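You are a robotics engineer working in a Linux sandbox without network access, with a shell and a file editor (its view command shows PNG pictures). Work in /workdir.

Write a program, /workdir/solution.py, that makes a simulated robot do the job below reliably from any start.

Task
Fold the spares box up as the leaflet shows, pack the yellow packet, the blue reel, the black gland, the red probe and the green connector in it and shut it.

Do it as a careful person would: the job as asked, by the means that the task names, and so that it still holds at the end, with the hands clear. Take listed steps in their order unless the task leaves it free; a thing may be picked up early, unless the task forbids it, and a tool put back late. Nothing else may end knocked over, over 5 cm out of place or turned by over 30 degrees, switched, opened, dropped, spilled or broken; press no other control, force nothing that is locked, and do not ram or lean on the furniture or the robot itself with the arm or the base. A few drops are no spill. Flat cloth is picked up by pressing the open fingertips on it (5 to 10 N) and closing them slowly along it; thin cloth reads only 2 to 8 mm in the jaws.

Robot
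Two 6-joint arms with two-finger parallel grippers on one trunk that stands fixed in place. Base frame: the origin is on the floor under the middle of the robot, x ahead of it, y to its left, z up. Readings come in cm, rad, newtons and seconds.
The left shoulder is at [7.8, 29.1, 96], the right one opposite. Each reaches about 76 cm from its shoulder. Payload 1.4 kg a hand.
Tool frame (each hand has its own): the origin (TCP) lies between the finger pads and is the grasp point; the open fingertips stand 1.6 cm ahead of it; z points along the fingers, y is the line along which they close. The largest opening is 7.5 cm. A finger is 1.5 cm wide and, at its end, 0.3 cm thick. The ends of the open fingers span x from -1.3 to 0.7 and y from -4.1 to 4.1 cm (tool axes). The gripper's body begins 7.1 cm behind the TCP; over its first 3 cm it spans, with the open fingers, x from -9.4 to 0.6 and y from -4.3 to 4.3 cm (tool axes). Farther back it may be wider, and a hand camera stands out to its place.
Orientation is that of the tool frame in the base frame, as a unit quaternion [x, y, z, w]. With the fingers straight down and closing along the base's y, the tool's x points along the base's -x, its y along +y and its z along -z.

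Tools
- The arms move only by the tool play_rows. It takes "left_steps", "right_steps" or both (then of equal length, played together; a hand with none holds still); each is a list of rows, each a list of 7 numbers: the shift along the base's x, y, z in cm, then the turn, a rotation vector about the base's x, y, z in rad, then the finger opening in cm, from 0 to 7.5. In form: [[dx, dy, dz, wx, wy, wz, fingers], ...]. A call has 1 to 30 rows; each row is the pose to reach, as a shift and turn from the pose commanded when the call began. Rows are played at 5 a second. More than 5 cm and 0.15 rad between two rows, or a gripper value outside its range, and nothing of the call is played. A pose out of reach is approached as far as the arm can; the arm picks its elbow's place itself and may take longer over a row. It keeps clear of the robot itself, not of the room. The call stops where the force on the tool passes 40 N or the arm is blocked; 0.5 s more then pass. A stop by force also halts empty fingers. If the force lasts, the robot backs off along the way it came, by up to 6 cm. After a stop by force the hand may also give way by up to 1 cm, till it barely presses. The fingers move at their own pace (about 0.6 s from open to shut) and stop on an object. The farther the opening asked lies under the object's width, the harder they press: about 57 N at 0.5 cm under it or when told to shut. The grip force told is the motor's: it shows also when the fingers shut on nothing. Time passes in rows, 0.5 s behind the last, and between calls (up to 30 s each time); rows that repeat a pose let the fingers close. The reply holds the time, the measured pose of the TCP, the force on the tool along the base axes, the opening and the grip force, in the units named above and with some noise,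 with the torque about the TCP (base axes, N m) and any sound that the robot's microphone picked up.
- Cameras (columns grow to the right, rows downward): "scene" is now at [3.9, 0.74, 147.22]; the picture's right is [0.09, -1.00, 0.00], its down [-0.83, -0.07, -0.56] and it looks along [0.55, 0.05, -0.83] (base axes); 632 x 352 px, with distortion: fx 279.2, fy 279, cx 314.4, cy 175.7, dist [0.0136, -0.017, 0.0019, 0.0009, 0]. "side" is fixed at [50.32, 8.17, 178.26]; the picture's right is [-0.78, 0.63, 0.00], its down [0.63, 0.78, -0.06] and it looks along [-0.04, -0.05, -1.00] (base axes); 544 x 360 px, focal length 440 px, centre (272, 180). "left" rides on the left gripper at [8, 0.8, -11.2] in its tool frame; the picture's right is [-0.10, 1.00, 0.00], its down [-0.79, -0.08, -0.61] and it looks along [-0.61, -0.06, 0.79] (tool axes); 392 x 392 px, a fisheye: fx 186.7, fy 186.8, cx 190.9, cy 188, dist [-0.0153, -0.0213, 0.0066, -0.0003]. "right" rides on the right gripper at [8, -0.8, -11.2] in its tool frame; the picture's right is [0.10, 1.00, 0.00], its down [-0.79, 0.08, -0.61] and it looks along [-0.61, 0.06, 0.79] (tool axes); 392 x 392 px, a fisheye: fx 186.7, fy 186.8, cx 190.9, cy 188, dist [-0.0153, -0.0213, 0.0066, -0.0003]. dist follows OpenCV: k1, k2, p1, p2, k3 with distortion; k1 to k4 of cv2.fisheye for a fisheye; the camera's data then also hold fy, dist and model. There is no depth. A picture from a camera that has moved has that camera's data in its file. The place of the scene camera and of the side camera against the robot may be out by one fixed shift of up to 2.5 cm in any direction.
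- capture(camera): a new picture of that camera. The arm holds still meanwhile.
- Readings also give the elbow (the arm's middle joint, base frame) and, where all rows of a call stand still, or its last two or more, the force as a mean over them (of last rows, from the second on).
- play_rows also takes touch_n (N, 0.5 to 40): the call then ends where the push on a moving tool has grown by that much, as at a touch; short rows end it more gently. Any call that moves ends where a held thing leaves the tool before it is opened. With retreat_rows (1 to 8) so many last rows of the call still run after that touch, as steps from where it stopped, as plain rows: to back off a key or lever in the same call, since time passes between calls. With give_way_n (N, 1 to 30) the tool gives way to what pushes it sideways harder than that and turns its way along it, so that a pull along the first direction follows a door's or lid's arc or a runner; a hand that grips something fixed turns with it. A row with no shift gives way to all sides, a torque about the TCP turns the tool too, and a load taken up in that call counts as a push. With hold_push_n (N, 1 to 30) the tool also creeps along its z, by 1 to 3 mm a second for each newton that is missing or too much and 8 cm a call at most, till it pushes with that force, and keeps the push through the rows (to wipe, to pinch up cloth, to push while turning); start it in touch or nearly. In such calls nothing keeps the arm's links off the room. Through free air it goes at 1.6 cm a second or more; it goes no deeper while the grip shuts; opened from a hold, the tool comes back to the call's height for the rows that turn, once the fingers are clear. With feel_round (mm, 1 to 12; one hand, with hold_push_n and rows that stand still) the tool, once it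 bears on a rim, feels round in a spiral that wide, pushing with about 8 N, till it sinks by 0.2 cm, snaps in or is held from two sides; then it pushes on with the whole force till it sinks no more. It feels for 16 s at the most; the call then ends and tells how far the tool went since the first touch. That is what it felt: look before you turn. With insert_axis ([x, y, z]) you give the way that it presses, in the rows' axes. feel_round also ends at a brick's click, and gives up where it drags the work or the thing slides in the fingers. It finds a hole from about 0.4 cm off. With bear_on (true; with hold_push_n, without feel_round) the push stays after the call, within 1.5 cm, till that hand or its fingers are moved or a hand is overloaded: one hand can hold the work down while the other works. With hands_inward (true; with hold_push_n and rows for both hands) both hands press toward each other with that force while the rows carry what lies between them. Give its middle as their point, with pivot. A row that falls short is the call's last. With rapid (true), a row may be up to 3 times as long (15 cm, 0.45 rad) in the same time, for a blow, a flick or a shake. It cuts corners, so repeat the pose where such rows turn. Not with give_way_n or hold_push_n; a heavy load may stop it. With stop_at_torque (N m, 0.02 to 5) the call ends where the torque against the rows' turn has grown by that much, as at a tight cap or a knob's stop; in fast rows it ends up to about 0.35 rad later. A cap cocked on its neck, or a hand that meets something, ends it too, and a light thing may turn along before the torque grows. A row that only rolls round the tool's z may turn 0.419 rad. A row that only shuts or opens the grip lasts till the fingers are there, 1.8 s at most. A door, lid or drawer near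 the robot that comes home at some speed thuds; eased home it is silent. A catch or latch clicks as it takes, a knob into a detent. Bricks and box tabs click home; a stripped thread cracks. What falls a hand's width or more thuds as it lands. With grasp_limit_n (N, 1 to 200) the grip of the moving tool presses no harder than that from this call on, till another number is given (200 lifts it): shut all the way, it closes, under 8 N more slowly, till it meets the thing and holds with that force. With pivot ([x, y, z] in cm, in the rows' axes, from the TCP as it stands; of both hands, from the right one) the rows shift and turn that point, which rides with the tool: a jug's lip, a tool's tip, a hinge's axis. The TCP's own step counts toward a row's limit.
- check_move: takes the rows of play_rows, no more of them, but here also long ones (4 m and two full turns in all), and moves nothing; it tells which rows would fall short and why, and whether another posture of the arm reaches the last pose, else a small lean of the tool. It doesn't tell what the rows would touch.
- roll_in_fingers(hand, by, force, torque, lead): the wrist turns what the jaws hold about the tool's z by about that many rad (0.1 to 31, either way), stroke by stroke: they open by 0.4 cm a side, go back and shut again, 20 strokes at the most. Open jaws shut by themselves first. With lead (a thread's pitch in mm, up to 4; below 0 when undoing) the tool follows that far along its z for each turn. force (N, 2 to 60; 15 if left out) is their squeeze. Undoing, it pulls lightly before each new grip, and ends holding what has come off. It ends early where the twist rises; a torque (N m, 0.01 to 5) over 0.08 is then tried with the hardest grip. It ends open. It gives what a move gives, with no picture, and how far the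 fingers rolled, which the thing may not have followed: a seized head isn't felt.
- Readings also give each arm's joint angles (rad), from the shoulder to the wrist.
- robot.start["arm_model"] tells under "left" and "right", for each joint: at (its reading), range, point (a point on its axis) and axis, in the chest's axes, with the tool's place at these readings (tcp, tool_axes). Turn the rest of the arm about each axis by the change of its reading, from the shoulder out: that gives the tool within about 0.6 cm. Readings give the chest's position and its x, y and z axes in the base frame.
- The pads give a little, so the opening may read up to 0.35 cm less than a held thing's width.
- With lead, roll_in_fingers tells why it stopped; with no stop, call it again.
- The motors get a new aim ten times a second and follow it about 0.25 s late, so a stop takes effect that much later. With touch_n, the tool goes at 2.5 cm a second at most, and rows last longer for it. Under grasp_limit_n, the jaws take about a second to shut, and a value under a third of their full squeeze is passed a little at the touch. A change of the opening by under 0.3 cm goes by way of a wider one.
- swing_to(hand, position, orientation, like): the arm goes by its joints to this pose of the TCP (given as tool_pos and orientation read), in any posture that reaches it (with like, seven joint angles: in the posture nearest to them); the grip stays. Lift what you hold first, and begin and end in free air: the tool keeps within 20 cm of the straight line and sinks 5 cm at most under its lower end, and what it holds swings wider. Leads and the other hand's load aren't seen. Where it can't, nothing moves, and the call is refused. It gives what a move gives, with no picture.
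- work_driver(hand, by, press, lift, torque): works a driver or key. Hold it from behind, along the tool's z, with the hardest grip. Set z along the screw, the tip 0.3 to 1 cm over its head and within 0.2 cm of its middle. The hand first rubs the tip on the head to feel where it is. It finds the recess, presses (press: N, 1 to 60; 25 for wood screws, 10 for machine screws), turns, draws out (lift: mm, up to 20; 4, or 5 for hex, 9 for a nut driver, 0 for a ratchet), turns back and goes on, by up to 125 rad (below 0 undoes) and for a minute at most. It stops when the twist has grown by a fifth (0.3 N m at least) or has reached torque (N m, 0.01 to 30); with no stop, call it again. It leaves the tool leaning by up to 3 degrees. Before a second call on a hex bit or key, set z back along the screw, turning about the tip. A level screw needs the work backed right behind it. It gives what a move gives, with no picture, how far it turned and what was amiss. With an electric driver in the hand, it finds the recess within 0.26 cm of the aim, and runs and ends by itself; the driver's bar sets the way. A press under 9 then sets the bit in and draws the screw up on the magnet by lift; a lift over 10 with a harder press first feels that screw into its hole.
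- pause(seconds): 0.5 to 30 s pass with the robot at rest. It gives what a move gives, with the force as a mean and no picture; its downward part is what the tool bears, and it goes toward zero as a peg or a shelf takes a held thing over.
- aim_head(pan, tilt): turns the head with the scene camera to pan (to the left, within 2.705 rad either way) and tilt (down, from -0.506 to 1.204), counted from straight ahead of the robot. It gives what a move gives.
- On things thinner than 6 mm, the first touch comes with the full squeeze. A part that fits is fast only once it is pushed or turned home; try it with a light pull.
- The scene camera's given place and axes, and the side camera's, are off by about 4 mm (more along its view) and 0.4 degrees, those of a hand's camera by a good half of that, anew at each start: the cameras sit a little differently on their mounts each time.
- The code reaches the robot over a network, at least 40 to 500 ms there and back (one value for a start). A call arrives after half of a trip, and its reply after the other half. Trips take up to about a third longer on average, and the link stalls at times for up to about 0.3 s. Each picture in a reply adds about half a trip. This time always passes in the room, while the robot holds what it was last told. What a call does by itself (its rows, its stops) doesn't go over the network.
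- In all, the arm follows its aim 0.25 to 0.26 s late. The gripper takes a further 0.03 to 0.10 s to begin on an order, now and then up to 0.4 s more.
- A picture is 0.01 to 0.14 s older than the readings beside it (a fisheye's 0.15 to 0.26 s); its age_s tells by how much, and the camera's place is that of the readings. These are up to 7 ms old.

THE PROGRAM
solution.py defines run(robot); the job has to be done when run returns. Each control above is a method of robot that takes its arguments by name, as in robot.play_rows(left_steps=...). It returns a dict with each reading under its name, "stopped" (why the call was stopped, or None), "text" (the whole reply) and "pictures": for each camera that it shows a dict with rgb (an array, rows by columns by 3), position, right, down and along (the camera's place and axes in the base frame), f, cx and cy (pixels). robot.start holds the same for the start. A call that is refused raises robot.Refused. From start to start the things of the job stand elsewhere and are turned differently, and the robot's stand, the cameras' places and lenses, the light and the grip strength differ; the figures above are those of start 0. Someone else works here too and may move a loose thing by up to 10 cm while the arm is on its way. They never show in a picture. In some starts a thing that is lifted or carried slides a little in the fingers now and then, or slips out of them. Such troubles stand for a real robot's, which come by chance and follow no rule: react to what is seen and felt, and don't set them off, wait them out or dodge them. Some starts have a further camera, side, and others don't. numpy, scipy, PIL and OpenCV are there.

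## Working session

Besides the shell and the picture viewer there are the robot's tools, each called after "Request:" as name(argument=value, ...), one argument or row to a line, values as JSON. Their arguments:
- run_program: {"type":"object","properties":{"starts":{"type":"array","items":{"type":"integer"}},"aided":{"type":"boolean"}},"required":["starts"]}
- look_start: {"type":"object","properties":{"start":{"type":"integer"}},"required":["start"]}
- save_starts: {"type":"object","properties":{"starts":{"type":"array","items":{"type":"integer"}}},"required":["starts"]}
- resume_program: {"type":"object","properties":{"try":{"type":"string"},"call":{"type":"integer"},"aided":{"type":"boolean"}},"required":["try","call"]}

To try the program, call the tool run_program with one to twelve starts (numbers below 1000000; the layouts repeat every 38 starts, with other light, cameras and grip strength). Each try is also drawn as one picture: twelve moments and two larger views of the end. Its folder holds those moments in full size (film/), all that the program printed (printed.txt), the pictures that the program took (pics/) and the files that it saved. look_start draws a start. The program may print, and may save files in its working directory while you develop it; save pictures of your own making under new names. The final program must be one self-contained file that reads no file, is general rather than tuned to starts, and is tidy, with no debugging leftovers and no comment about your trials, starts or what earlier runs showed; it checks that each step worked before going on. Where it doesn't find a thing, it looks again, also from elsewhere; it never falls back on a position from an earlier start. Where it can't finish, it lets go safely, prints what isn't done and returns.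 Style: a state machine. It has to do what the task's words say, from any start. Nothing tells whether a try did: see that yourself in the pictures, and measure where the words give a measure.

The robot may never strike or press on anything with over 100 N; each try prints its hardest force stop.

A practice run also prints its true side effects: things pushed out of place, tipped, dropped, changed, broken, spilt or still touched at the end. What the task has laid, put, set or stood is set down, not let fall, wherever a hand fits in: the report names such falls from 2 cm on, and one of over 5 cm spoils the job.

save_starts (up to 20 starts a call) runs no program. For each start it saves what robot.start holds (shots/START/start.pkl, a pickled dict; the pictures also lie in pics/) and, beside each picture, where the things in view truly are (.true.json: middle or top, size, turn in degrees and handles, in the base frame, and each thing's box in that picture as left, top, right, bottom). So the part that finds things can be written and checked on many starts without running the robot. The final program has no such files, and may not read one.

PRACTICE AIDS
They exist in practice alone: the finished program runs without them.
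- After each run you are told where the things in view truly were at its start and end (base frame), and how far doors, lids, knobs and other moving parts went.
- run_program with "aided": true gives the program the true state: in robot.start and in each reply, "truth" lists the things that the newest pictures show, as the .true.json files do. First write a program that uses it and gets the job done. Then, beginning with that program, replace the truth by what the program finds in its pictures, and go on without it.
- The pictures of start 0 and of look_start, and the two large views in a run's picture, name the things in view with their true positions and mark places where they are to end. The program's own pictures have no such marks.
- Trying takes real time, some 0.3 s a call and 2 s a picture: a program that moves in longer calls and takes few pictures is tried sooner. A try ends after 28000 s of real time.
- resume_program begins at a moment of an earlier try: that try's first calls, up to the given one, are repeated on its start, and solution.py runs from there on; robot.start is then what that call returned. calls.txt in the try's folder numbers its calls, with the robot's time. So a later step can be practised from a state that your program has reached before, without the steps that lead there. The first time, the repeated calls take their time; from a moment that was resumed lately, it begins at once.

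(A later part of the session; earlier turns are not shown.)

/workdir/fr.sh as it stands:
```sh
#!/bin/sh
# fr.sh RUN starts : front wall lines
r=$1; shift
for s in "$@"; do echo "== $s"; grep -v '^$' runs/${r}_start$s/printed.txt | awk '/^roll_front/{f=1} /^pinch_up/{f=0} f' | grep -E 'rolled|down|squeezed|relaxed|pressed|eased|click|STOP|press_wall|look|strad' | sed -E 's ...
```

```bash
cd /workdir && ./fr.sh 064 12 18 36 10 11 17 23 24 25 26 | grep -v 'look\|eased' | cut -c1-80
```

```text
== 12
 rolled [ 4.2 -5.2 3. ] FW=91 WT=98 IW=20 s90,90 e94,93 gap 3.95 f3 
 down 0 8 [ 4.4 -5.6 1.6] FW=91 WT=98 IW=44 s91,91 e94,92 gap 3.78 f0 
 squeezed [ 4.2 -6.5 1.7] FW=90 WT=67 IW=113 s90,90 e94,90 gap 0.85 f46 
 relaxed 0.05 [ 3.9 -6.5 1.6] FW=90 WT=70 IW=110 s88,89 e94,90 gap 0.91 f9 
 ! 371 ['heard: click, click']
 squeezed [ 3.8 -6.5 1.4] FW=90 WT=79 IW=102 s89,89 e94,90 gap 0.88 f51 
 relaxed 0.12 [ 3.9 -6.6 1.2] FW=90 WT=79 IW=101 s89,89 e94,90 gap 1.00 f0 
== 18
 rolled [ 4. -5.4 3.1] FW=91 WT=98 IW=20 s90,90 e90,93 gap 4.17 f1 
 down 0 8 [ 4.4 -5.8 1.6] FW=90 WT=98 IW=45 s90,91 e90,92 gap 3.79 f1 
 squeezed [ 4.1 -6.8 1.7] FW=90 WT=64 IW=115 s90,90 e90,90 gap 0.85 f53 
 relaxed 0.05 [ 3.9 -6.8 1.7] FW=90 WT=69 IW=109 s88,89 e90,90 gap 1.02 f8 
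 squeezed [ 4. -6.8 1.4] FW=90 WT=64 IW=115 s88,88 e90,90 gap 0.83 f58 
 relaxed 0.12 [ 4. -6.8 1.4] FW=90 WT=71 IW=109 s88,88 e90,90 gap 0.89 f16 
 squeezed [ 4. -6.8 1.5] FW=90 WT=70 IW=111 s88,88 e90,90 gap 0.84 f58 
 relaxed 0.02 [ 3.9 -6.8 1.5] FW=90 WT=70 IW=110 s88,88 e90,90 gap 0.91 f6 
 squeezed [ 3.9 -6.8 1.5] FW=90 WT=74 IW=106 s89,89 e90,90 gap 0.88 f58 
 relaxed 0.08 [ 4. -6.8 1.4] FW=90 WT=76 IW=103 s89,89 e90,90 gap 1.00 f2 
 ! 349 ['heard: click, click']
== 36
 rolled [-4. -5.3 3.1] FW=91 WT=98 IW=21 s91,91 e93,95 gap 4.14 f2 
 down 0 8 [-4.3 -5.6 1.8] FW=91 WT=98 IW=42 s91,91 e92,95 gap 3.75 f1 
 squeezed [-4.1 -6.8 1.7] FW=90 WT=68 IW=112 s90,90 e90,95 gap 0.84 f46 
 relaxed 0.05 [-3.9 -6.8 1.5] FW=90 WT=69 IW=109 s89,89 e90,95 gap 1.01 f12 
 ! 485 ['heard: click, click']
 squeezed [-3.8 -6.8 1.5] FW=90 WT=79 IW=101 s89,89 e90,95 gap 0.86 f53 
 relaxed 0.12 [-3.9 -6.8 1.3] FW=90 WT=79 IW=100 s89,89 e90,95 gap 0.96 f4 
== 10
 rolled [ 4.3 -5.4 2.7] FW=89 WT=97 IW=27 s90,90 e94,91 gap 4.12 f1 
 down 0 8 [ 4.6 -5.7 1.5] FW=89 WT=97 IW=48 s90,90 e94,90 gap 3.80 f1 
 squeezed [ 4.4 -6.8 1.5] FW=90 WT=67 IW=113 s90,90 e94,90 gap 0.83 f51 
 relaxed 0.05 [ 4.1 -6.7 1.5] FW=90 WT=69 IW=109 s89,89 e94,90 gap 1.01 f10 
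 ! 403 ['heard: click, click']
== 11
 rolled [ 3.9 -5.3 3.1] FW=91 WT=98 IW=19 s91,91 e93,93 gap 4.14 f1 
 down 0 8 [ 4.3 -5.7 1.7] FW=90 WT=98 IW=44 s91,91 e93,92 gap 3.82 f1 
 squeezed [ 4.1 -6.7 1.6] FW=90 WT=66 IW=114 s90,90 e93,90 gap 0.81 f46 
 relaxed 0.05 [ 3.9 -6.7 1.6] FW=90 WT=69 IW=110 s88,90 e93,90 gap 0.97 f11 
 squeezed [ 3.9 -6.7 1.4] FW=90 WT=74 IW=106 s89,89 e93,90 gap 0.85 f54 
 relaxed 0.12 [ 4. -6.7 1.1] FW=90 WT=76 IW=105 s89,89 e93,90 gap 0.96 f4 
 ! 429 ['heard: click, click']
 squeezed [ 3.9 -6.7 1.4] FW=90 WT=78 IW=103 s89,89 e93,90 gap 0.87 f54 
 relaxed 0.02 [ 4. -6.7 1.2] FW=90 WT=79 IW=101 s89,89 e93,90 gap 1.27 f0 
== 17
 rolled [ 4.2 -5.6 2.9] FW=90 WT=97 IW=26 s91,91 e91,93 gap 3.23 f4 
 down 0 8 [ 4.4 -5.8 1.8] FW=90 WT=98 IW=43 s91,91 e91,92 gap 3.76 f1 
 squeezed [ 4.2 -6.8 1.7] FW=90 WT=67 IW=113 s90,90 e91,90 gap 0.84 f48 
 relaxed 0.05 [ 3.9 -6.7 1.7] FW=90 WT=69 IW=109 s88,88 e91,90 gap 1.01 f8 
 squeezed [ 3.9 -6.7 1.5] FW=90 WT=65 IW=115 s88,88 e91,90 gap 0.86 f54 
 relaxed 0.12 [ 3.8 -6.7 1.4] FW=90 WT=71 IW=109 s88,88 e91,90 gap 0.90 f22 
 squeezed [ 3.9 -6.7 1.3] FW=90 WT=66 IW=114 s88,88 e91,90 gap 0.84 f54 
 relaxed 0.02 [ 3.9 -6.8 1.3] FW=90 WT=70 IW=110 s88,88 e91,90 gap 0.90 f14 
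 squeezed [ 4. -6.7 1.6] FW=90 WT=68 IW=112 s88,88 e91,90 gap 0.84 f54 
 relaxed 0.08 [ 3.9 -6.8 1.4] FW=90 WT=74 IW=105 s88,88 e91,90 gap 0.92 f24 
press_wall_top
 ! 438 ['heard: click, click']
== 23
 rolled [ 4. -5.4 2.6] FW=89 WT=91 IW=36 s89,89 e95,91 gap 4.12 f1 
 down 0 8 [ 4.2 -5.7 1.7] FW=88 WT=97 IW=46 s90,90 e95,90 gap 3.72 f1 
 squeezed [ 4.1 -6.7 1.6] FW=90 WT=71 IW=109 s88,88 e95,90 gap 0.86 f55 
 relaxed 0.05 [ 4. -6.7 1.5] FW=90 WT=74 IW=106 s88,88 e95,90 gap 0.95 f5 
 ! 420 ['heard: click, click']
== 24
 rolled [ 4.2 -5.3 2.9] FW=91 WT=98 IW=22 s90,90 e90,93 gap 4.19 f3 
 down 0 8 [ 4.5 -5.8 1.5] FW=90 WT=98 IW=48 s90,90 e90,92 gap 3.76 f1 
 squeezed [ 4.3 -6.8 1.6] FW=90 WT=68 IW=112 s90,90 e90,90 gap 0.84 f54 
 relaxed 0.05 [ 4. -6.8 1.6] FW=90 WT=71 IW=109 s89,90 e90,90 gap 0.92 f7 
 ! 465 ['heard: click, click']
== 25
 rolled [ 4.2 -5.5 2.7] FW=90 WT=85 IW=42 s89,89 e93,92 gap 4.12 f0 
 down 0 8 [ 4.5 -6. 1.5] FW=88 WT=97 IW=50 s90,90 e93,90 gap 3.77 f1 
 squeezed [ 4.3 -6.9 1.6] FW=90 WT=66 IW=114 s89,90 e93,90 gap 0.83 f50 
 relaxed 0.05 [ 4.1 -6.9 1.5] FW=90 WT=72 IW=108 s88,89 e93,90 gap 0.92 f5 
 ! 450 ['heard: click, click']
 squeezed [ 4. -6.9 1.4] FW=90 WT=78 IW=103 s89,89 e93,90 gap 0.85 f56 
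 relaxed 0.12 [ 4.1 -6.9 1.3] FW=90 WT=78 IW=102 s89,89 e93,90 gap 1.00 f3 
 STOP 455 row 6 held thing left the tool; the commanded pose i 
== 26
 rolled [ 3.9 -5.3 3.1] FW=91 WT=98 IW=18 s91,91 e97,94 gap 4.12 f2 
 down 0 8 [ 4.2 -5.7 1.9] FW=91 WT=99 IW=42 s91,91 e97,93 gap 3.74 f1 
 squeezed [ 3.9 -6.8 1.8] FW=90 WT=66 IW=114 s91,91 e97,90 gap 0.84 f48 
 relaxed 0.05 [ 3.8 -6.8 1.5] FW=90 WT=75 IW=106 s89,90 e97,90 gap 0.82 f26 
 ! 371 ['heard: click, click']
 squeezed [ 4. -6.8 1.4] FW=90 WT=78 IW=102 s89,90 e97,90 gap 0.85 f54 
 relaxed 0.12 [ 4.1 -6.8 1.3] FW=90 WT=78 IW=102 s89,90 e97,90 gap 0.97 f3 
```

```bash
cd /workdir && ls runs | tail -15 && wc -l p/* && cat p/7_hands*
```

```text
063_start5
063_start7
063_start9
064_start10
064_start11
064_start12
064_start16
064_start17
064_start18
064_start23
064_start24
064_start25
064_start26
064_start36
064_start6
   121 p/1_geo.py
   404 p/2_arm.py
   133 p/3_box.py
    76 p/45_parts.py
   232 p/4_see.py
    61 p/5_cal.py
   188 p/6_bench.py
   495 p/7_hands.py
   397 p/8_job.py
  2107 total


# ------------------------------------------------------------------ handling

def along_panels(*steps, outside=0.0):
    """The point reached from the back wall's hinge by steps of (fold, length), then that far outside the last panel."""
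    point, slope = vec(0, 7.15, CARD / 2), 0
    for fold, length in steps:
        slope += fold
        point = point + length * vec(0, cosd(slope), sind(slope))
    return point + outside * vec(0, sind(slope), -cosd(slope))


WALL = 86       # the back wall's angle while the wings hook on the ears
# The lid's way up: the back wall's angle, the lid's, how far from the lid's hinge it is pushed and how hard.
SWING = ((25, 8, 12, 1), (38, 12, 12, 1), (50, 15, 12, 1), (65, 22, 10, 1.5), (78, 30, 8, 2), (85, 40, 6.3, 2.5),
         (87, 50, 6, 3), (WALL, 57, 6, 3))
# The tilts and forces with which the hand tries, in turn, to get a flat panel's edge off the table.
STROKES = ((-3.3, 20.5), (-3.3, 19), (-4.3, 19), (-2.8, 21.5), (-3.8, 17))


class Hands:
    """What the hands do to the box and the parts. Points and directions are in the box frame."""

    def __init__(self, bench):
        self.bench, self.rig = bench, bench.rig
        self.sense = bench.sense
        self.front_arm, self.lid_arm = self.rig.arms[::int(self.sense)]

    @property
    def box(self):
        return self.bench.box

    def own_end(self, arm):
        return -Y if arm is self.front_arm else Y

    def inward(self, arm, tilt):
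        """Fingers closing across the box and the hand leaning toward its own end, away from the other hand."""
        return facing(-bearing(self.own_end(arm)), tilt)

    def hold_down(self, arm, y, tilt=30):
        arm.press(self.box.way((0, y, CARD), self.inward(arm, tilt), 0, -20 * Z, vec(0.6, 0, TIP[2])))

    def drag(self, goal):
        """Slides the box to the goal under the fingertips of both hands."""
        boxes = [self.box.changed(blend(self.box.pose, goal, share)) for share in np.linspace(0, 1, 5)]
        angles, paths = self.box.angles, {}
        front_spots = (-3,) if max(angles.values()) > 60 else (-10, -4) if angles['wall top'] > 5 else (-15, -10, -4)
        for arm, spots in ((self.front_arm, front_spots), (self.lid_arm, (22, 17))):
            def plan(y, tilt):
                points = [apply(box.pose, (0, y, CARD)) for box in boxes]
                R = facing(bearing(points[2] - arm.chain.shoulder), tilt)
                push = 8 * (0.55 * unit(points[-1] - points[0]) - Z)
                return [Way.to(points[0], R, 0, -8 * Z), *(Way.to(point, R, 0, push) for point in points[1:])]

            paths[arm] = arm.plan(plan, [(y, tilt) for tilt in (10, 20, 30, 40) for y in spots], 2)
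            arm.travel(paths[arm][0].moved(6 * Z))
        self.rig.move({arm: [path[0].moved(Z)] for arm, path in paths.items()})
        self.rig.move({arm: [path[0].moved(-0.5 * Z), path[0]] for arm, path in paths.items()}, 0.5, grasp_limit_n=200)
        self.bench.box = boxes[2]
        self.rig.move(paths, 1.2, hold=1)
        ends = {arm: path[-1] for arm, path in paths.items()}
        for _ in range(3):
            lags = {arm: (path[-1].point - apply(arm.pose(path[-1].push), TIP)) * (1, 1, 0) for arm, path in paths.items()}
            if max(map(norm, lags.values())) < 0.3:
                break
            ends = {arm: replace(end, pose=pose(None, np.clip(lags[arm], -1, 1)) @ end.pose) for arm, end in ends.items()}
            self.rig.move({arm: [end] for arm, end in ends.items()}, 0.6, hold=1)
        self.rig.move({arm: [Way(arm.pose()).moved(Z * z) for z in (0, 0.6, 1.5, 6)] for arm in paths})
        self.bench.box = boxes[-1]

    def pinch_up(self, arm, name, start, attempt):
        """Starts a crease: one fingertip holds the card down inside it while the other lifts the panel by its edge."""
        panel, flat, top = PANELS[name], start < (8 if name == 'wall top' else 13), 39 if name == 'wall top' else 48
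        out, length = vec(*panel.out), panel.length
        edge = length * cosd(max(0, start - 6))
        inside = min(1.0 if name == 'wall top' else 0.8 if flat else 1.5, 6.7 - edge)
        wide, (level, force) = inside + edge + 0.75, STROKES[attempt % len(STROKES)]
        if not flat:
            level, force = -1.5, min(force, 19)

        def poser(sign, lean, along):
            def way(tilt, gap, force=0, x=0, z=0, order=None):
                R = tool_axes(out * sind(tilt) - Z * cosd(tilt), sign * out) @ turn(Y, lean * max(tilt, 0) / top)
                point = panel.hinge + out * (x - inside) + np.cross(Z, out) * along + Z * (z + CARD / 2)
                inner_tip = vec(TIP[0] - 0.55 * np.sign(lean), -sign * (gap / 2 + 0.15), TIP[2])
                return self.box.way(point, R, gap if order is None else order, -force * Z, inner_tip)
            return way

        def plan(*option):
            way = poser(*option)
            return [way(0, 7, z=6), way(level, 7, force), way(25, 5, 16), way(top, 4, 12), way(top, 4, z=2)]

        shifts = (0, -1.5, 1.5) if 'wing' in name else (0, -2, 2, -4, 4)
        options = sorted(product((1, -1), (0, -10, 10, -20, 20), shifts), key=lambda o: abs(o[1]) + 1.7 * abs(o[2]))
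        way = poser(*arm.choose(plan, options, 2)[0])
        arm.travel(way(level, wide, z=6))
        arm.go(way(level, wide, z=3.2))
        arm.settle(way(level, wide, z=0.9))
        landing = way(level, wide, z=-0.6)
        arm.go(landing, step=0.5, hold=1)
        error = (apply(arm.pose(-3 * Z), landing.at) - way(level, wide).point) @ self.box.pose[:3, :3]
        way = partial(way, x=error @ out, z=error[2] - 0.12 * flat)
        arm.go(way(level, wide, force), step=0.6)

        def span(tilt, fold, inside=inside):
            if fold > 90 + tilt:
                return inside * sind(fold) / sind(fold - tilt)
            return inside * cosd(tilt) + length * cosd(fold - tilt) - 0.15

        shut = inside + length - 1.2 if flat else 0
        arm.go(way(level, span(level, start), force, order=shut), hold=3, grasp_limit_n=7)
        if flat:
            tilts = (*np.arange(level + 0.3, 0, 0.32), 0, 1, 2, 3.5)
            arm.go(*(way(tilt, span(0, 0) - 0.15, force, order=shut) for tilt in tilts))
        gap = arm.gap
        arm.go(way(3.5 * flat, gap, force, order=shut), grasp_limit_n=11)
        inside_now = max(0, gap + 0.15 - length * cosd(start))
        ahead = bearing((inside_now + length * cosd(start), length * sind(start))) - level
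        ways = []
        for tilt in np.linspace(3.5, top, 9)[1:]:
            fold = tilt + ahead + np.degrees(np.arcsin(min(1, inside_now * sind(tilt + ahead) / length)))
            ways.append(way(tilt, span(tilt, fold, inside_now), np.interp(tilt, (10, 50), (force, 11.5)), order=0.8 * shut))
        arm.go(*ways[:-1], arm.eased(ways[-1]), step=4, hold=1)
        gap, arm.trim = arm.gap, np.zeros(6)
        tip = apply(arm.pose(), way(top, gap).at) - way(top, gap, x=0).point
        way, wide = partial(way, x=tip @ self.box.pose[:3, :3] @ out), min(WIDE, max(gap + 1, 3 + inside))
        arm.go(way(top, gap, 3, order=gap + 0.5), way(top, wide, z=0.5), way(top / 2, wide, z=2.7), way(top / 2, wide, z=7))

    def bear_on(self, panel, hinge, fold, R, moment, bite):
        """The waypoint at which the shut fingers bear on a panel's outside, folded that far, with that moment in N cm.
        Their tips reach past its edge by the bite."""
        out = vec(*panel.out)
        radial, normal = out * cosd(fold) + Z * sind(fold), Z * cosd(fold) - out * sind(fold)
        edge, corners = hinge + radial * panel.length, FINGERS[:32] @ R.T
        if fold > 90:
            bite = np.interp(fold, (90, 135), (1.3, bite))
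            point = edge - radial * bite - normal * ((corners @ normal).max() + CARD / 2)
            return self.box.way(point, R, 0, normal * moment / (panel.length - bite))
        depth = min(1.3, edge[2] - 0.45)
        corners = corners[corners[:, 2] <= depth + 0.1]
        point = edge - Z * depth + out * (((corners - Z * depth) @ normal).max() + CARD / 2) / sind(fold)
        slope = min(90 - fold, 30)
        lever = (panel.length - 1.3 * (fold / 90) ** 4) * sind(fold + slope)
        return self.box.way(point, R, 0, (Z * sind(slope) - out * cosd(slope)) * moment / lever)

    def push_over(self, arm, name, top, moment, force=0, bite=1.3):
        """Folds a started panel to that angle, from where it springs back. Beyond 135 degrees it is pressed down."""
        panel, start = PANELS[name], max(15, self.box.angles[name])
        out = vec(*panel.out)
        away = self.own_end(arm) * abs(out[0]) + self.sense * X * abs(out[1])
        hinge = panel.hinge + away * (3 if 'side' in name else 0.5)
        outward, aside = np.array([out, self.own_end(arm)]) @ self.box.pose[:3, :3].T
        steep = min(top, 135)

        def turned(tilt, lean, roll):
            R = tool_axes(-Z - out * np.tan(np.radians(tilt)) - away * np.tan(np.radians(lean)), np.cross(out, Z))
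            return R @ turn(Z, roll)

        def plan(*option):
            at = partial(self.bear_on, panel, hinge, R=turned(*option), bite=bite)
            ways = [at(fold, moment=moment * min((fold - start + 5) / 55, 0.5 + fold / 260))
                    for fold in np.linspace(start, steep, 10)]
            down = force * (Z * cosd(top) - outward * sind(top))
            ways += [replace(at(135 + (top - 135) * share, moment=0), push=ways[9].push * (1 - share) + down * share)
                     for share in (0.5, 1) if force]
            back = [at(steep, moment=0.6 * moment)]
            back += [at(fold, moment=0).moved(0.3 * Z) for fold in np.linspace(steep, 0.57 * top - 3, 4)[1:]]
            return [ways[0].moved(1.5 * outward + Z * z) for z in (8, 0.7, 0)] + ways + back + [back[-1].moved(5 * Z + outward + 3 * aside)]

        if out[0]:
            options = sorted(product((0, 10, -10), (18, 28, 8), range(-150, 181, 30)),
                             key=lambda o: abs(abs(o[2]) - 90) / 30 + abs(o[0] - 4) / 10 + abs(o[1] - 20) / 12)
        else:
            options = product((25, 12, 0), (0, 15, 30), (90, -90))
        options = [option for option in options if (FINGERS[:32] @ turned(*option).T @ -out).max() < 1.25]
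        ways = [arm.eased(way) for way in arm.plan(plan, options, 0.9)]
        arm.travel(ways[0])
        arm.settle(ways[1])
        if force:
            arm.go(*ways[2:-5], step=1, hold=2)
            self.rig.pause(8)
        else:
            arm.go(*ways[2:-5], step=1)
            arm.settle(ways[-6], 0.1)
        arm.trim = np.zeros(6)
        arm.go(*ways[-5:], step=1.5)

    def fold_ear(self, arm, name):
        """Swings an ear in with the fingertips and then squeezes it against its side."""
        sx, sy = np.sign(PANELS[name].hinge[:2])
        out, start = sx * X, min(self.box.angles[name], 60)
        outer = -np.sign(self.inward(arm, 0)[:, 1] @ out)

        def turned(lean, tilt, roll):
            R = turn(np.cross(out, Z), -tilt) @ self.inward(arm, lean)
            return R @ turn(Z, roll * np.sign(-R[:, 1] @ out))

        def overhang(option):
            return (FINGERS[:72] @ turned(*option[:3]).T @ -out).max()

        def plan(lean, tilt, roll, last_tilt):
            def swing(fold, radius, off, gap=0, push=1.5, up=0):
                share = np.clip((fold - 35) / 55, 0, 1)
                radial, normal = vec(-sx * sind(fold), sy * cosd(fold), 0), vec(sx * cosd(fold), sy * sind(fold), 0)
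                return self.box.way(vec(9.15 * sx, 6.83 * sy, 1.2 + share + up) + radial * radius + normal * off,
                                    turned(lean, tilt + (last_tilt - tilt) * share, roll * (1 - share)), gap,
                                    -normal * push, TIP + Y * outer * gap / 2)

            def astride(gap, y, x=0, up=0):
                return self.box.way((sx * (9.45 - gap / 2 - x), sy * y, 2.2 + up), turned(lean, last_tilt, 0), gap)

            return [swing(start, 4.7, 2.4, 0, 0, 5.5), swing(start, 4.7, 2.4, 0, 0),
                    *(swing(fold, np.interp(fold, (0, 50), (4.8, 4.4)), 0.7) for fold in np.linspace(start, max(start, 50), 5)),
                    swing(70, 4.2, 0.8, 3), swing(90, 4.1, 1, 5.7), swing(110, 4.1, 0.8, 5.3), swing(130, 4, 0.6, 3.9),
                    astride(2.6, 3.8), astride(0.9, 3.5),
                    astride(0.9, 3.5, 0.6), astride(2.2, 3.8, 0.7), astride(3.3, 4.8, 0.7), astride(3.8, 6.2, 0.7),
                    astride(3.8, 7.5, 0.6), astride(3.8, 8.8, 0.3), astride(3.8, 9, 0, 4.5)]

        options = [option for option in product((30, 22), (20, 12, 5, -3), (0, 30, 60, 90), (0, -8, 8))
                   if overhang(option) < 0.8 and (option[0] == 30 or option[1] == 20)]
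        options.sort(key=lambda option: max(overhang(option), 0.62) + option[2] / 3000 + abs(option[3]) / 100)
        ways = arm.plan(plan, options, 1.2)
        arm.travel(ways[0])
        arm.settle(ways[1])
        arm.go(*ways[2:13], step=1.3, hold=6, ramp=True, grasp_limit_n=25)
        arm.go(*ways[13:], step=1.5, ramp=True)

    def at_front(self, y, z, tilt=0, gap=0, push=(0, 0, 0), x=4):
        """A waypoint of the inner fingertip at the front wall, the hand leaning toward the robot."""
        R = tool_axes(Y * sind(tilt) - Z * cosd(tilt), -self.sense * Y) @ turn(Y, -25)
        return self.box.way((x * self.sense, y, z), R, gap, push, TIP - Y * self.sense * (gap / 2 + 0.15))

    def fingertips(self, arm):
        return apply(inverse(self.box.pose) @ arm.pose(), TIP)

    def work_front(self, way, **options):
        """A move at the front wall. A stop ends only this move: letting go would make the wall spring open."""
        try:
            self.front_arm.follow(self.front_arm.eased(way), **options)
        except Stopped:
            self.lid_arm.follow(self.lid_arm.pressing, step=1)

    def roll_front(self):
        """Raises the front wall and rolls the inner wall over the ears, ending with both between the pads."""
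        arm, way = self.front_arm, self.at_front
        # A wall that has sprung back half rolled no longer draws itself upright: the outer finger has to push it.
        again = self.box.angles['front wall'] > 20
        if again:
            arm.travel(way(-12, 11, 42, 5))
            ways = [way(-12, 6.3, 42, 5), way(-7.5, 6.3, 42, 5, (0, 1, -1)), way(-3.7, 6.2, 39, 4.8, (0, 3.5, -3))]
        else:
            arm.travel(way(-20, 6, 35))
            arm.go(way(-19.5, 0.7, 35), step=1.5, hold=1)
            ways = [way(-16.5, 0.7, 35)]
            ways += [way(-7.15 - reach * cosd(fold), 0.14 + reach * sind(fold), 35, gap, vec(0, sind(fold), cosd(fold)) * 1.5)
                     for fold, reach, gap in ((15, 8.8, 0), (30, 8.5, 0), (45, 8.2, 0), (60, 8, 1.5), (75, 8, 2.5), (90, 8, 3.5))]
            ways += [way(-5.5, 7.8, 35, 4.4, (0, 2, -0.5)), way(-4.6, 7.2, 35, 4.9, (0, 2.5, -2.5)),
                     way(-3.5, 6.4, 35, 4.8, (0, 3.5, -4.5))]
        ways += [way(y, z, tilt, gap, (0, inward, -down)) for y, z, tilt, gap, inward, down in
                 ((-3.45, 5.4, 33, 4.5, 3.5, 6), (-3.45, 4.5, 26, 4.3, 3, 7), (-3.55, 3.55, 17, 3.95, 1.5, 7))]
        arm.follow(*ways, step=1.2, ramp=True, hold=1, grasp_limit_n=200)
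        self.note('rolled')
        for inward, down in ((0, 8), (3, 12), (-3, 12), (4, 16), (-5, 16), (4, 17.5), (-5, 17.5)):
            if self.fingertips(arm)[2] < 2:
                break
            self.work_front(way(-3.6, 2.4, 8, 3.75, (0, inward, -down)), step=1, hold=1)
            if self.fingertips(arm)[2] < 2.8:
                break
        self.note(f'down {inward} {down}')
        self.work_front(way(-4.7, 1.6, -2, 2.6, -3.5 * Z), step=1.2, ramp=True)

    def straddle_front(self):
        """Lowers the open fingers over a front wall that stands rolled over."""
        way = self.at_front(-4.7, 1.6, -2, 3.4)
        self.front_arm.travel(way.moved(8 * Z))
        self.front_arm.settle(way.moved(5 * Z))
        self.front_arm.go(way, step=1.2, grasp_limit_n=200)

    def lock_front(self):
        """Squeezes the inner wall's foot up to the slots and eases off, so that the tabs drop into them; lets go."""
        arm, way = self.front_arm, self.at_front
        for slack in (0.05, 0.12, 0.02, 0.08):
            if self.rig.clicks >= 2 or arm.gap > 4.3:
                break
            for tilt, gap in ((-8, 1.7), (0, 1.1)):
                self.work_front(replace(way(-6.05, 1.15, tilt, gap), gap=0), step=0.5, hold=4)
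            self.note('squeezed')
            if (width := arm.gap + slack) > 1.3:
                break
            self.work_front(way(-6.25, 1.15, 0, width), hold=4)
            self.note(f'relaxed {slack}')
            self.work_front(way(-6.25, 1.15, 0, width, -9 * Z), step=0.7, hold=2)
            self.note('eased')
            self.work_front(way(-5.6, 1.3, -4, 2.2), step=1, hold=1)
        for x, z in ((4, 2), (4, 2), (4.3, 2.6), (7, 9)):
            arm.follow(way(-3.5, z, 0, 6.5, x=x), step=2)
        self.note('let go')

    def press_wall_top(self):
        """Drives the inner wall's tabs home from above."""
        self.front_arm.press(self.at_front(-6.45, 5.55, 5, push=-25 * Z, x=0))
        self.front_arm.rise()

    def behind(self, point, tilt, push=(0, 0, 0), gap=0):
        """A waypoint of the lid hand's leading fingertip, the hand leaning away from the box."""
        R = tool_axes(-Y * sind(tilt) - Z * cosd(tilt), -self.sense * Y) @ turn(Y, -18)
        return self.box.way(point, R, gap, push, TIP + Y * self.sense * (gap / 2 + 0.15))

    def lift_lid(self):
        """Takes the flap between the pads and lifts the lid by it, so that it springs back clear of the table."""
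        arm, angles = self.lid_arm, self.box.angles

        def way(wall, lid, gap=0.0, along=1.7, force=0.0):
            flap = angles['flap'] - wall / 8
            R = self.behind(np.zeros(3), 90 - wall - lid - flap).pose[:3, :3]
            push = self.box.pose[:3, :3] @ vec(0, -sind(wall + lid), cosd(wall + lid)) * force
            return Way.to(apply(self.box.pose, along_panels((wall, 5.12), (lid, 13.3), (flap, along))), R, gap, push)

        start = max(0, angles['back wall']), max(0, angles['lid'])
        arm.travel(way(*start, 3.2, 8))
        arm.settle(way(*start, 3.2, 5.5))
        arm.go(way(*start, 3.2), step=1.2, hold=1)
        arm.grip(0, hold=4, grasp_limit_n=20)
        folds = [fold for fold in ((10, 4), (22, 9), (35, 14), (48, 20)) if sum(fold) > sum(start)]
        arm.follow(*(way(*fold, force=1.5) for fold in folds), step=1.5, hold=8)
        arm.follow(way(35, 14, force=1), way(22, 8), step=1.5)
        arm.go(way(20, 7, 3.2), way(20, 7, 3.2, 8), step=1.5)

    def on_lid(self, wall, lid, along, force):
        """The waypoint at which the lid hand bears on the lid's outside, that far from its hinge."""
        slope = wall + lid
        point = along_panels((wall, 5.12), (lid, along), outside=np.interp(slope, (30, 70), (0.8, 0.2)))
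        return self.behind(point, np.interp(slope, (30, 90, 150), (48, 42, 32)), force * vec(0, -sind(slope), cosd(slope)))

    def astride_lid(self, lid, moment=0.0, backing=0.0, along=6.0):
        """The waypoint at which one fingertip holds the lid at that angle, against its crease and that moment in N cm,
        while the other one backs the upright wall with that force."""
        moment += np.clip(0.5 * (lid - self.box.angles['lid']), 0, 0.26 * lid)
        tip = along_panels((WALL, 5.12), (lid, along), outside=0.2)
        spread = tip - along_panels((WALL, 4.75 - along / 10), outside=0.2)
        push = max(0.3, moment / along) * vec(0, -sind(WALL + lid), cosd(WALL + lid)) - backing * Y
        return replace(self.behind(tip, 180 - bearing(spread[1:]), push, norm(spread) - 0.15), at=TIP)

    def on_flap(self, lid, flap, along, force, off=0.0):
        """The waypoint at which the front hand bears on the flap's outside while the back wall stands."""
        slope = WALL + lid + flap
        _, y, z = along_panels((WALL, 5.12), (lid, 13.3), (flap, along), outside=0.2 + off)
        return self.at_front(y, z, 42, 0, force * vec(0, -sind(slope), cosd(slope)), x=0)

    def swing_lid(self, folds):
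        """Sets the lid hand behind the lid and pushes it up through these stations of on_lid."""
        pusher, back = self.lid_arm, self.box.pose[:3, 1]
        wall, lid = self.box.angles['back wall'], self.box.angles['lid']
        start = self.on_lid(wall, lid, folds[0][2], 0)
        pusher.travel(start.moved(5 * back + 6 * Z))
        pusher.follow(start.moved(4 * back), start, *(self.on_lid(*fold) for fold in folds if sum(fold[:2]) > wall + lid),
                      step=1.5, grasp_limit_n=200)

    def raise_lid(self):
        """Stands the back wall and the lid up, and lets them spring back."""
        self.swing_lid(SWING[:5])
        self.rig.pause(3)
        last = self.on_lid(30, 6, 12, 0)
        self.lid_arm.go(self.on_lid(65, 22, 10, 1), self.on_lid(48, 14, 12, 0), last, last.moved(4 * self.box.pose[:3, 1]),
                        last.moved(5 * self.box.pose[:3, 1] + 6 * Z), step=2)

    def lower_lid(self):
        """Swings the lid over until the wings are in and the flap hangs before the front wall, and holds it there."""
        holder, pusher, rest = self.front_arm, self.lid_arm, self.box.angles['lid']
        holder.press(self.at_front(-6.3, 5.45, 50, push=(0, 1, -9), x=0))
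        # A lid that has been down before is slack: only a push next to its hinge stands the back wall up.
        folds = SWING if rest < 28 else [(wall, min(rest + wall / 7, 64), 1.6, wall / 18) for wall in (55, 70, 80, WALL)]
        self.swing_lid(folds)
        _, lid, along, force = folds[-1]
        tip, normal = along_panels((WALL, 5.12), (lid, along), outside=0.2), vec(0, -sind(WALL + lid), cosd(WALL + lid))
        pusher.follow(self.behind(tip, 177 - WALL - lid, force * normal, along + 1.4),
                      self.astride_lid(lid, backing=1.5, along=along), self.astride_lid(58, backing=2), step=0.7, ramp=True)
        self.note('astride')
        holder.trim, holder.pressing = np.zeros(6), None
        holder.follow(*(self.at_front(y, z, 50, x=0) for y, z in ((-6.3, 5.9), (-7.5, 6.5), (-11.5, 8), (-12, 14))), step=1.5)
        pusher.settle(self.astride_lid(62, backing=1), 0.06)

    def tuck_flap(self):
        """Bends the flap in over the front wall while the lid comes down, and presses the lid home."""
        tucker, pusher, rest = self.front_arm, self.lid_arm, self.box.angles['flap']
        tucker.go(self.on_flap(62, rest, 3.0, 0, off=3))
        tucker.settle(self.on_flap(62, rest, 3.0, 0, off=1.5))
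        self.note('ready')

        def both(lid, flap, along, extra=0.0):
            force = 0.36 * (flap - rest + 3) / along
            return {tucker: self.on_flap(lid, flap, along, force),
                    pusher: self.astride_lid(lid, extra - force * (along + 13.3 * cosd(flap)), -force * sind(WALL + lid + flap))}

        def play(*steps):
            self.rig.move({arm: [both(*step)[arm] for step in steps] for arm in (tucker, pusher)}, 0.6, hold=1)

        play(*((62, flap, np.interp(flap, (50, 105), (3.1, 2.8))) for flap in np.linspace(rest, 102, 7)))
        self.note('swept')
        self.rig.settle(both(63, 104, 2.8), 0.08)
        self.note('settled')
        play((68, 104, 2.8), (73, 103, 2.8))
        self.note('above')
        play((77, 101, 2.7, 5), (81, 98, 2.1, 20))
        self.note('entered')
        tucker.trim = np.zeros(6)
        self.rig.move({tucker: [self.at_front(y, z, 42, x=0) for y, z in ((-6.3, 6.4), (-8, 7.2), (-11, 10))],
                       pusher: [self.astride_lid(85, 25, 3)]}, 0.7)
        self.note('released')
        pusher.trim = np.zeros(6)
        pusher.follow(self.astride_lid(95, 60, 4), step=0.5, hold=4)
        self.note('home')
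        pusher.leave(0.3 * Z + 0.6 * self.box.pose[:3, 1], 2 * Z + self.box.pose[:3, 1], 8 * Z + 2 * self.box.pose[:3, 1])

    def press_lid(self):
        """Presses a lid that is nearly shut home, next to the flap."""
        self.front_arm.press(self.box.way((0, -3.5, 5), self.inward(self.front_arm, 20), 0, -10 * Z))
        self.rig.pause(10)
        self.front_arm.rise()

    def note(self, tag):
        pass

    @staticmethod
    def grasp(part, place, heading, tilt):
        """The waypoints from which a part is looked at and at which the open fingers stand round it.
        The heading is counted from its length."""
        width = part.size[0] if part.round else abs(cosd(heading)) * part.size[1] + abs(sind(heading)) * part.size[0]
        R, slant = place[:3, :3] @ facing(heading, tilt), 0.6 * abs(sind(tilt))
        way = Way.to(apply(place, Z * (0.4 + slant)) + R[:, 2] * slant, R, min(WIDE, width + 2.2))
        return [way.moved(5 * Z - 6 * R[:, 2], WIDE), way]

    def draw_closer(self, arm, part):
        """Slides a part that lies too far off for any grip toward the arm, under the fingertips."""
        place = self.bench.places[part]
        away = unit((place[:3, 3] - arm.chain.shoulder) * (1, 1, 0))

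        def plan(tilt, roll):
            start = Way.to(apply(place, 1.7 * Z), facing(bearing(away), tilt) @ turn(Z, roll), 0, -4 * Z)
            return [start.moved(4 * Z), start, replace(start.moved(-9 * away), push=-4 * Z - 2 * away)]

        above, start, end = arm.plan(plan, product((45, 52, 58, 64), (0, 90, -90)), 0.7)
        arm.travel(above)
        arm.settle(start.moved(1.5 * Z), 0.06)
        arm.go(start, end, step=0.7, hold=2)
        arm.leave(0.8 * Z, 5 * Z)

    def pick(self, arm, part, grip):
        """Looks at a part from close by and takes it up. Tells whether it is in the fingers."""
        for _ in range(2):
            expected = self.bench.places[part]
            above, way = self.grasp(part, expected, *grip)
            arm.travel(above)
            arm.go(above, hold=1)
            if not self.bench.locate(part, arm):
                return False
            above, way = self.grasp(part, self.bench.places[part], *grip)
            if arm.margin([above, way]) < 0:
                return False
            if norm(self.bench.places[part][:3, 3] - expected[:3, 3]) < 3:
                break
        arm.settle(way.moved(3 * Z))
        arm.go(way, step=1.2)
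        arm.grip(0, hold=4, grasp_limit_n=30)
        if arm.gap < 0.7 * part.size[1]:
            arm.grip(way.gap, hold=2)
            arm.go(way.moved(8 * Z), step=2)
            return False
        arm.load = way
        return self.carry(arm, partial(arm.go, way.moved(3 * Z, 0), step=1.5))

    @staticmethod
    def carry(arm, move):
        """Makes a move with a part, going on if it only shifts in the fingers. Tells whether it is still held."""
        for _ in range(4):
            if arm.gap < 0.6 or move() is None:
                break
            arm.grip(0, hold=3)
        if arm.gap < 0.6:
            arm.load = None
        return arm.load is not None

    def put(self, arm, way):
        """Carries the part just above what is in its path and sets it down. Tells whether it was held till then."""
        surface, path = self.box.surface(), np.linspace(apply(arm.pose(), TIP), way.point, 20)
        height = surface[cdist(surface[:, :2], path[:, :2]).min(1) < 9, 2].max(initial=TABLE + 2) + 2.5
        moves = (partial(arm.travel, way.moved(Z * (height - way.point[2]), 0), height),
                 partial(arm.settle, way.moved(2.6 * Z, 0)), partial(arm.go, way.moved(-0.1 * Z, 0), step=0.8, hold=1))
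        if not all(self.carry(arm, move) for move in moves):
            return False
        gap, arm.load = arm.gap + 1, None
        arm.grip(gap, hold=2)
        arm.go(way.moved(Z * 3, gap), way.moved(Z * 8, gap), step=2)
        return True
```

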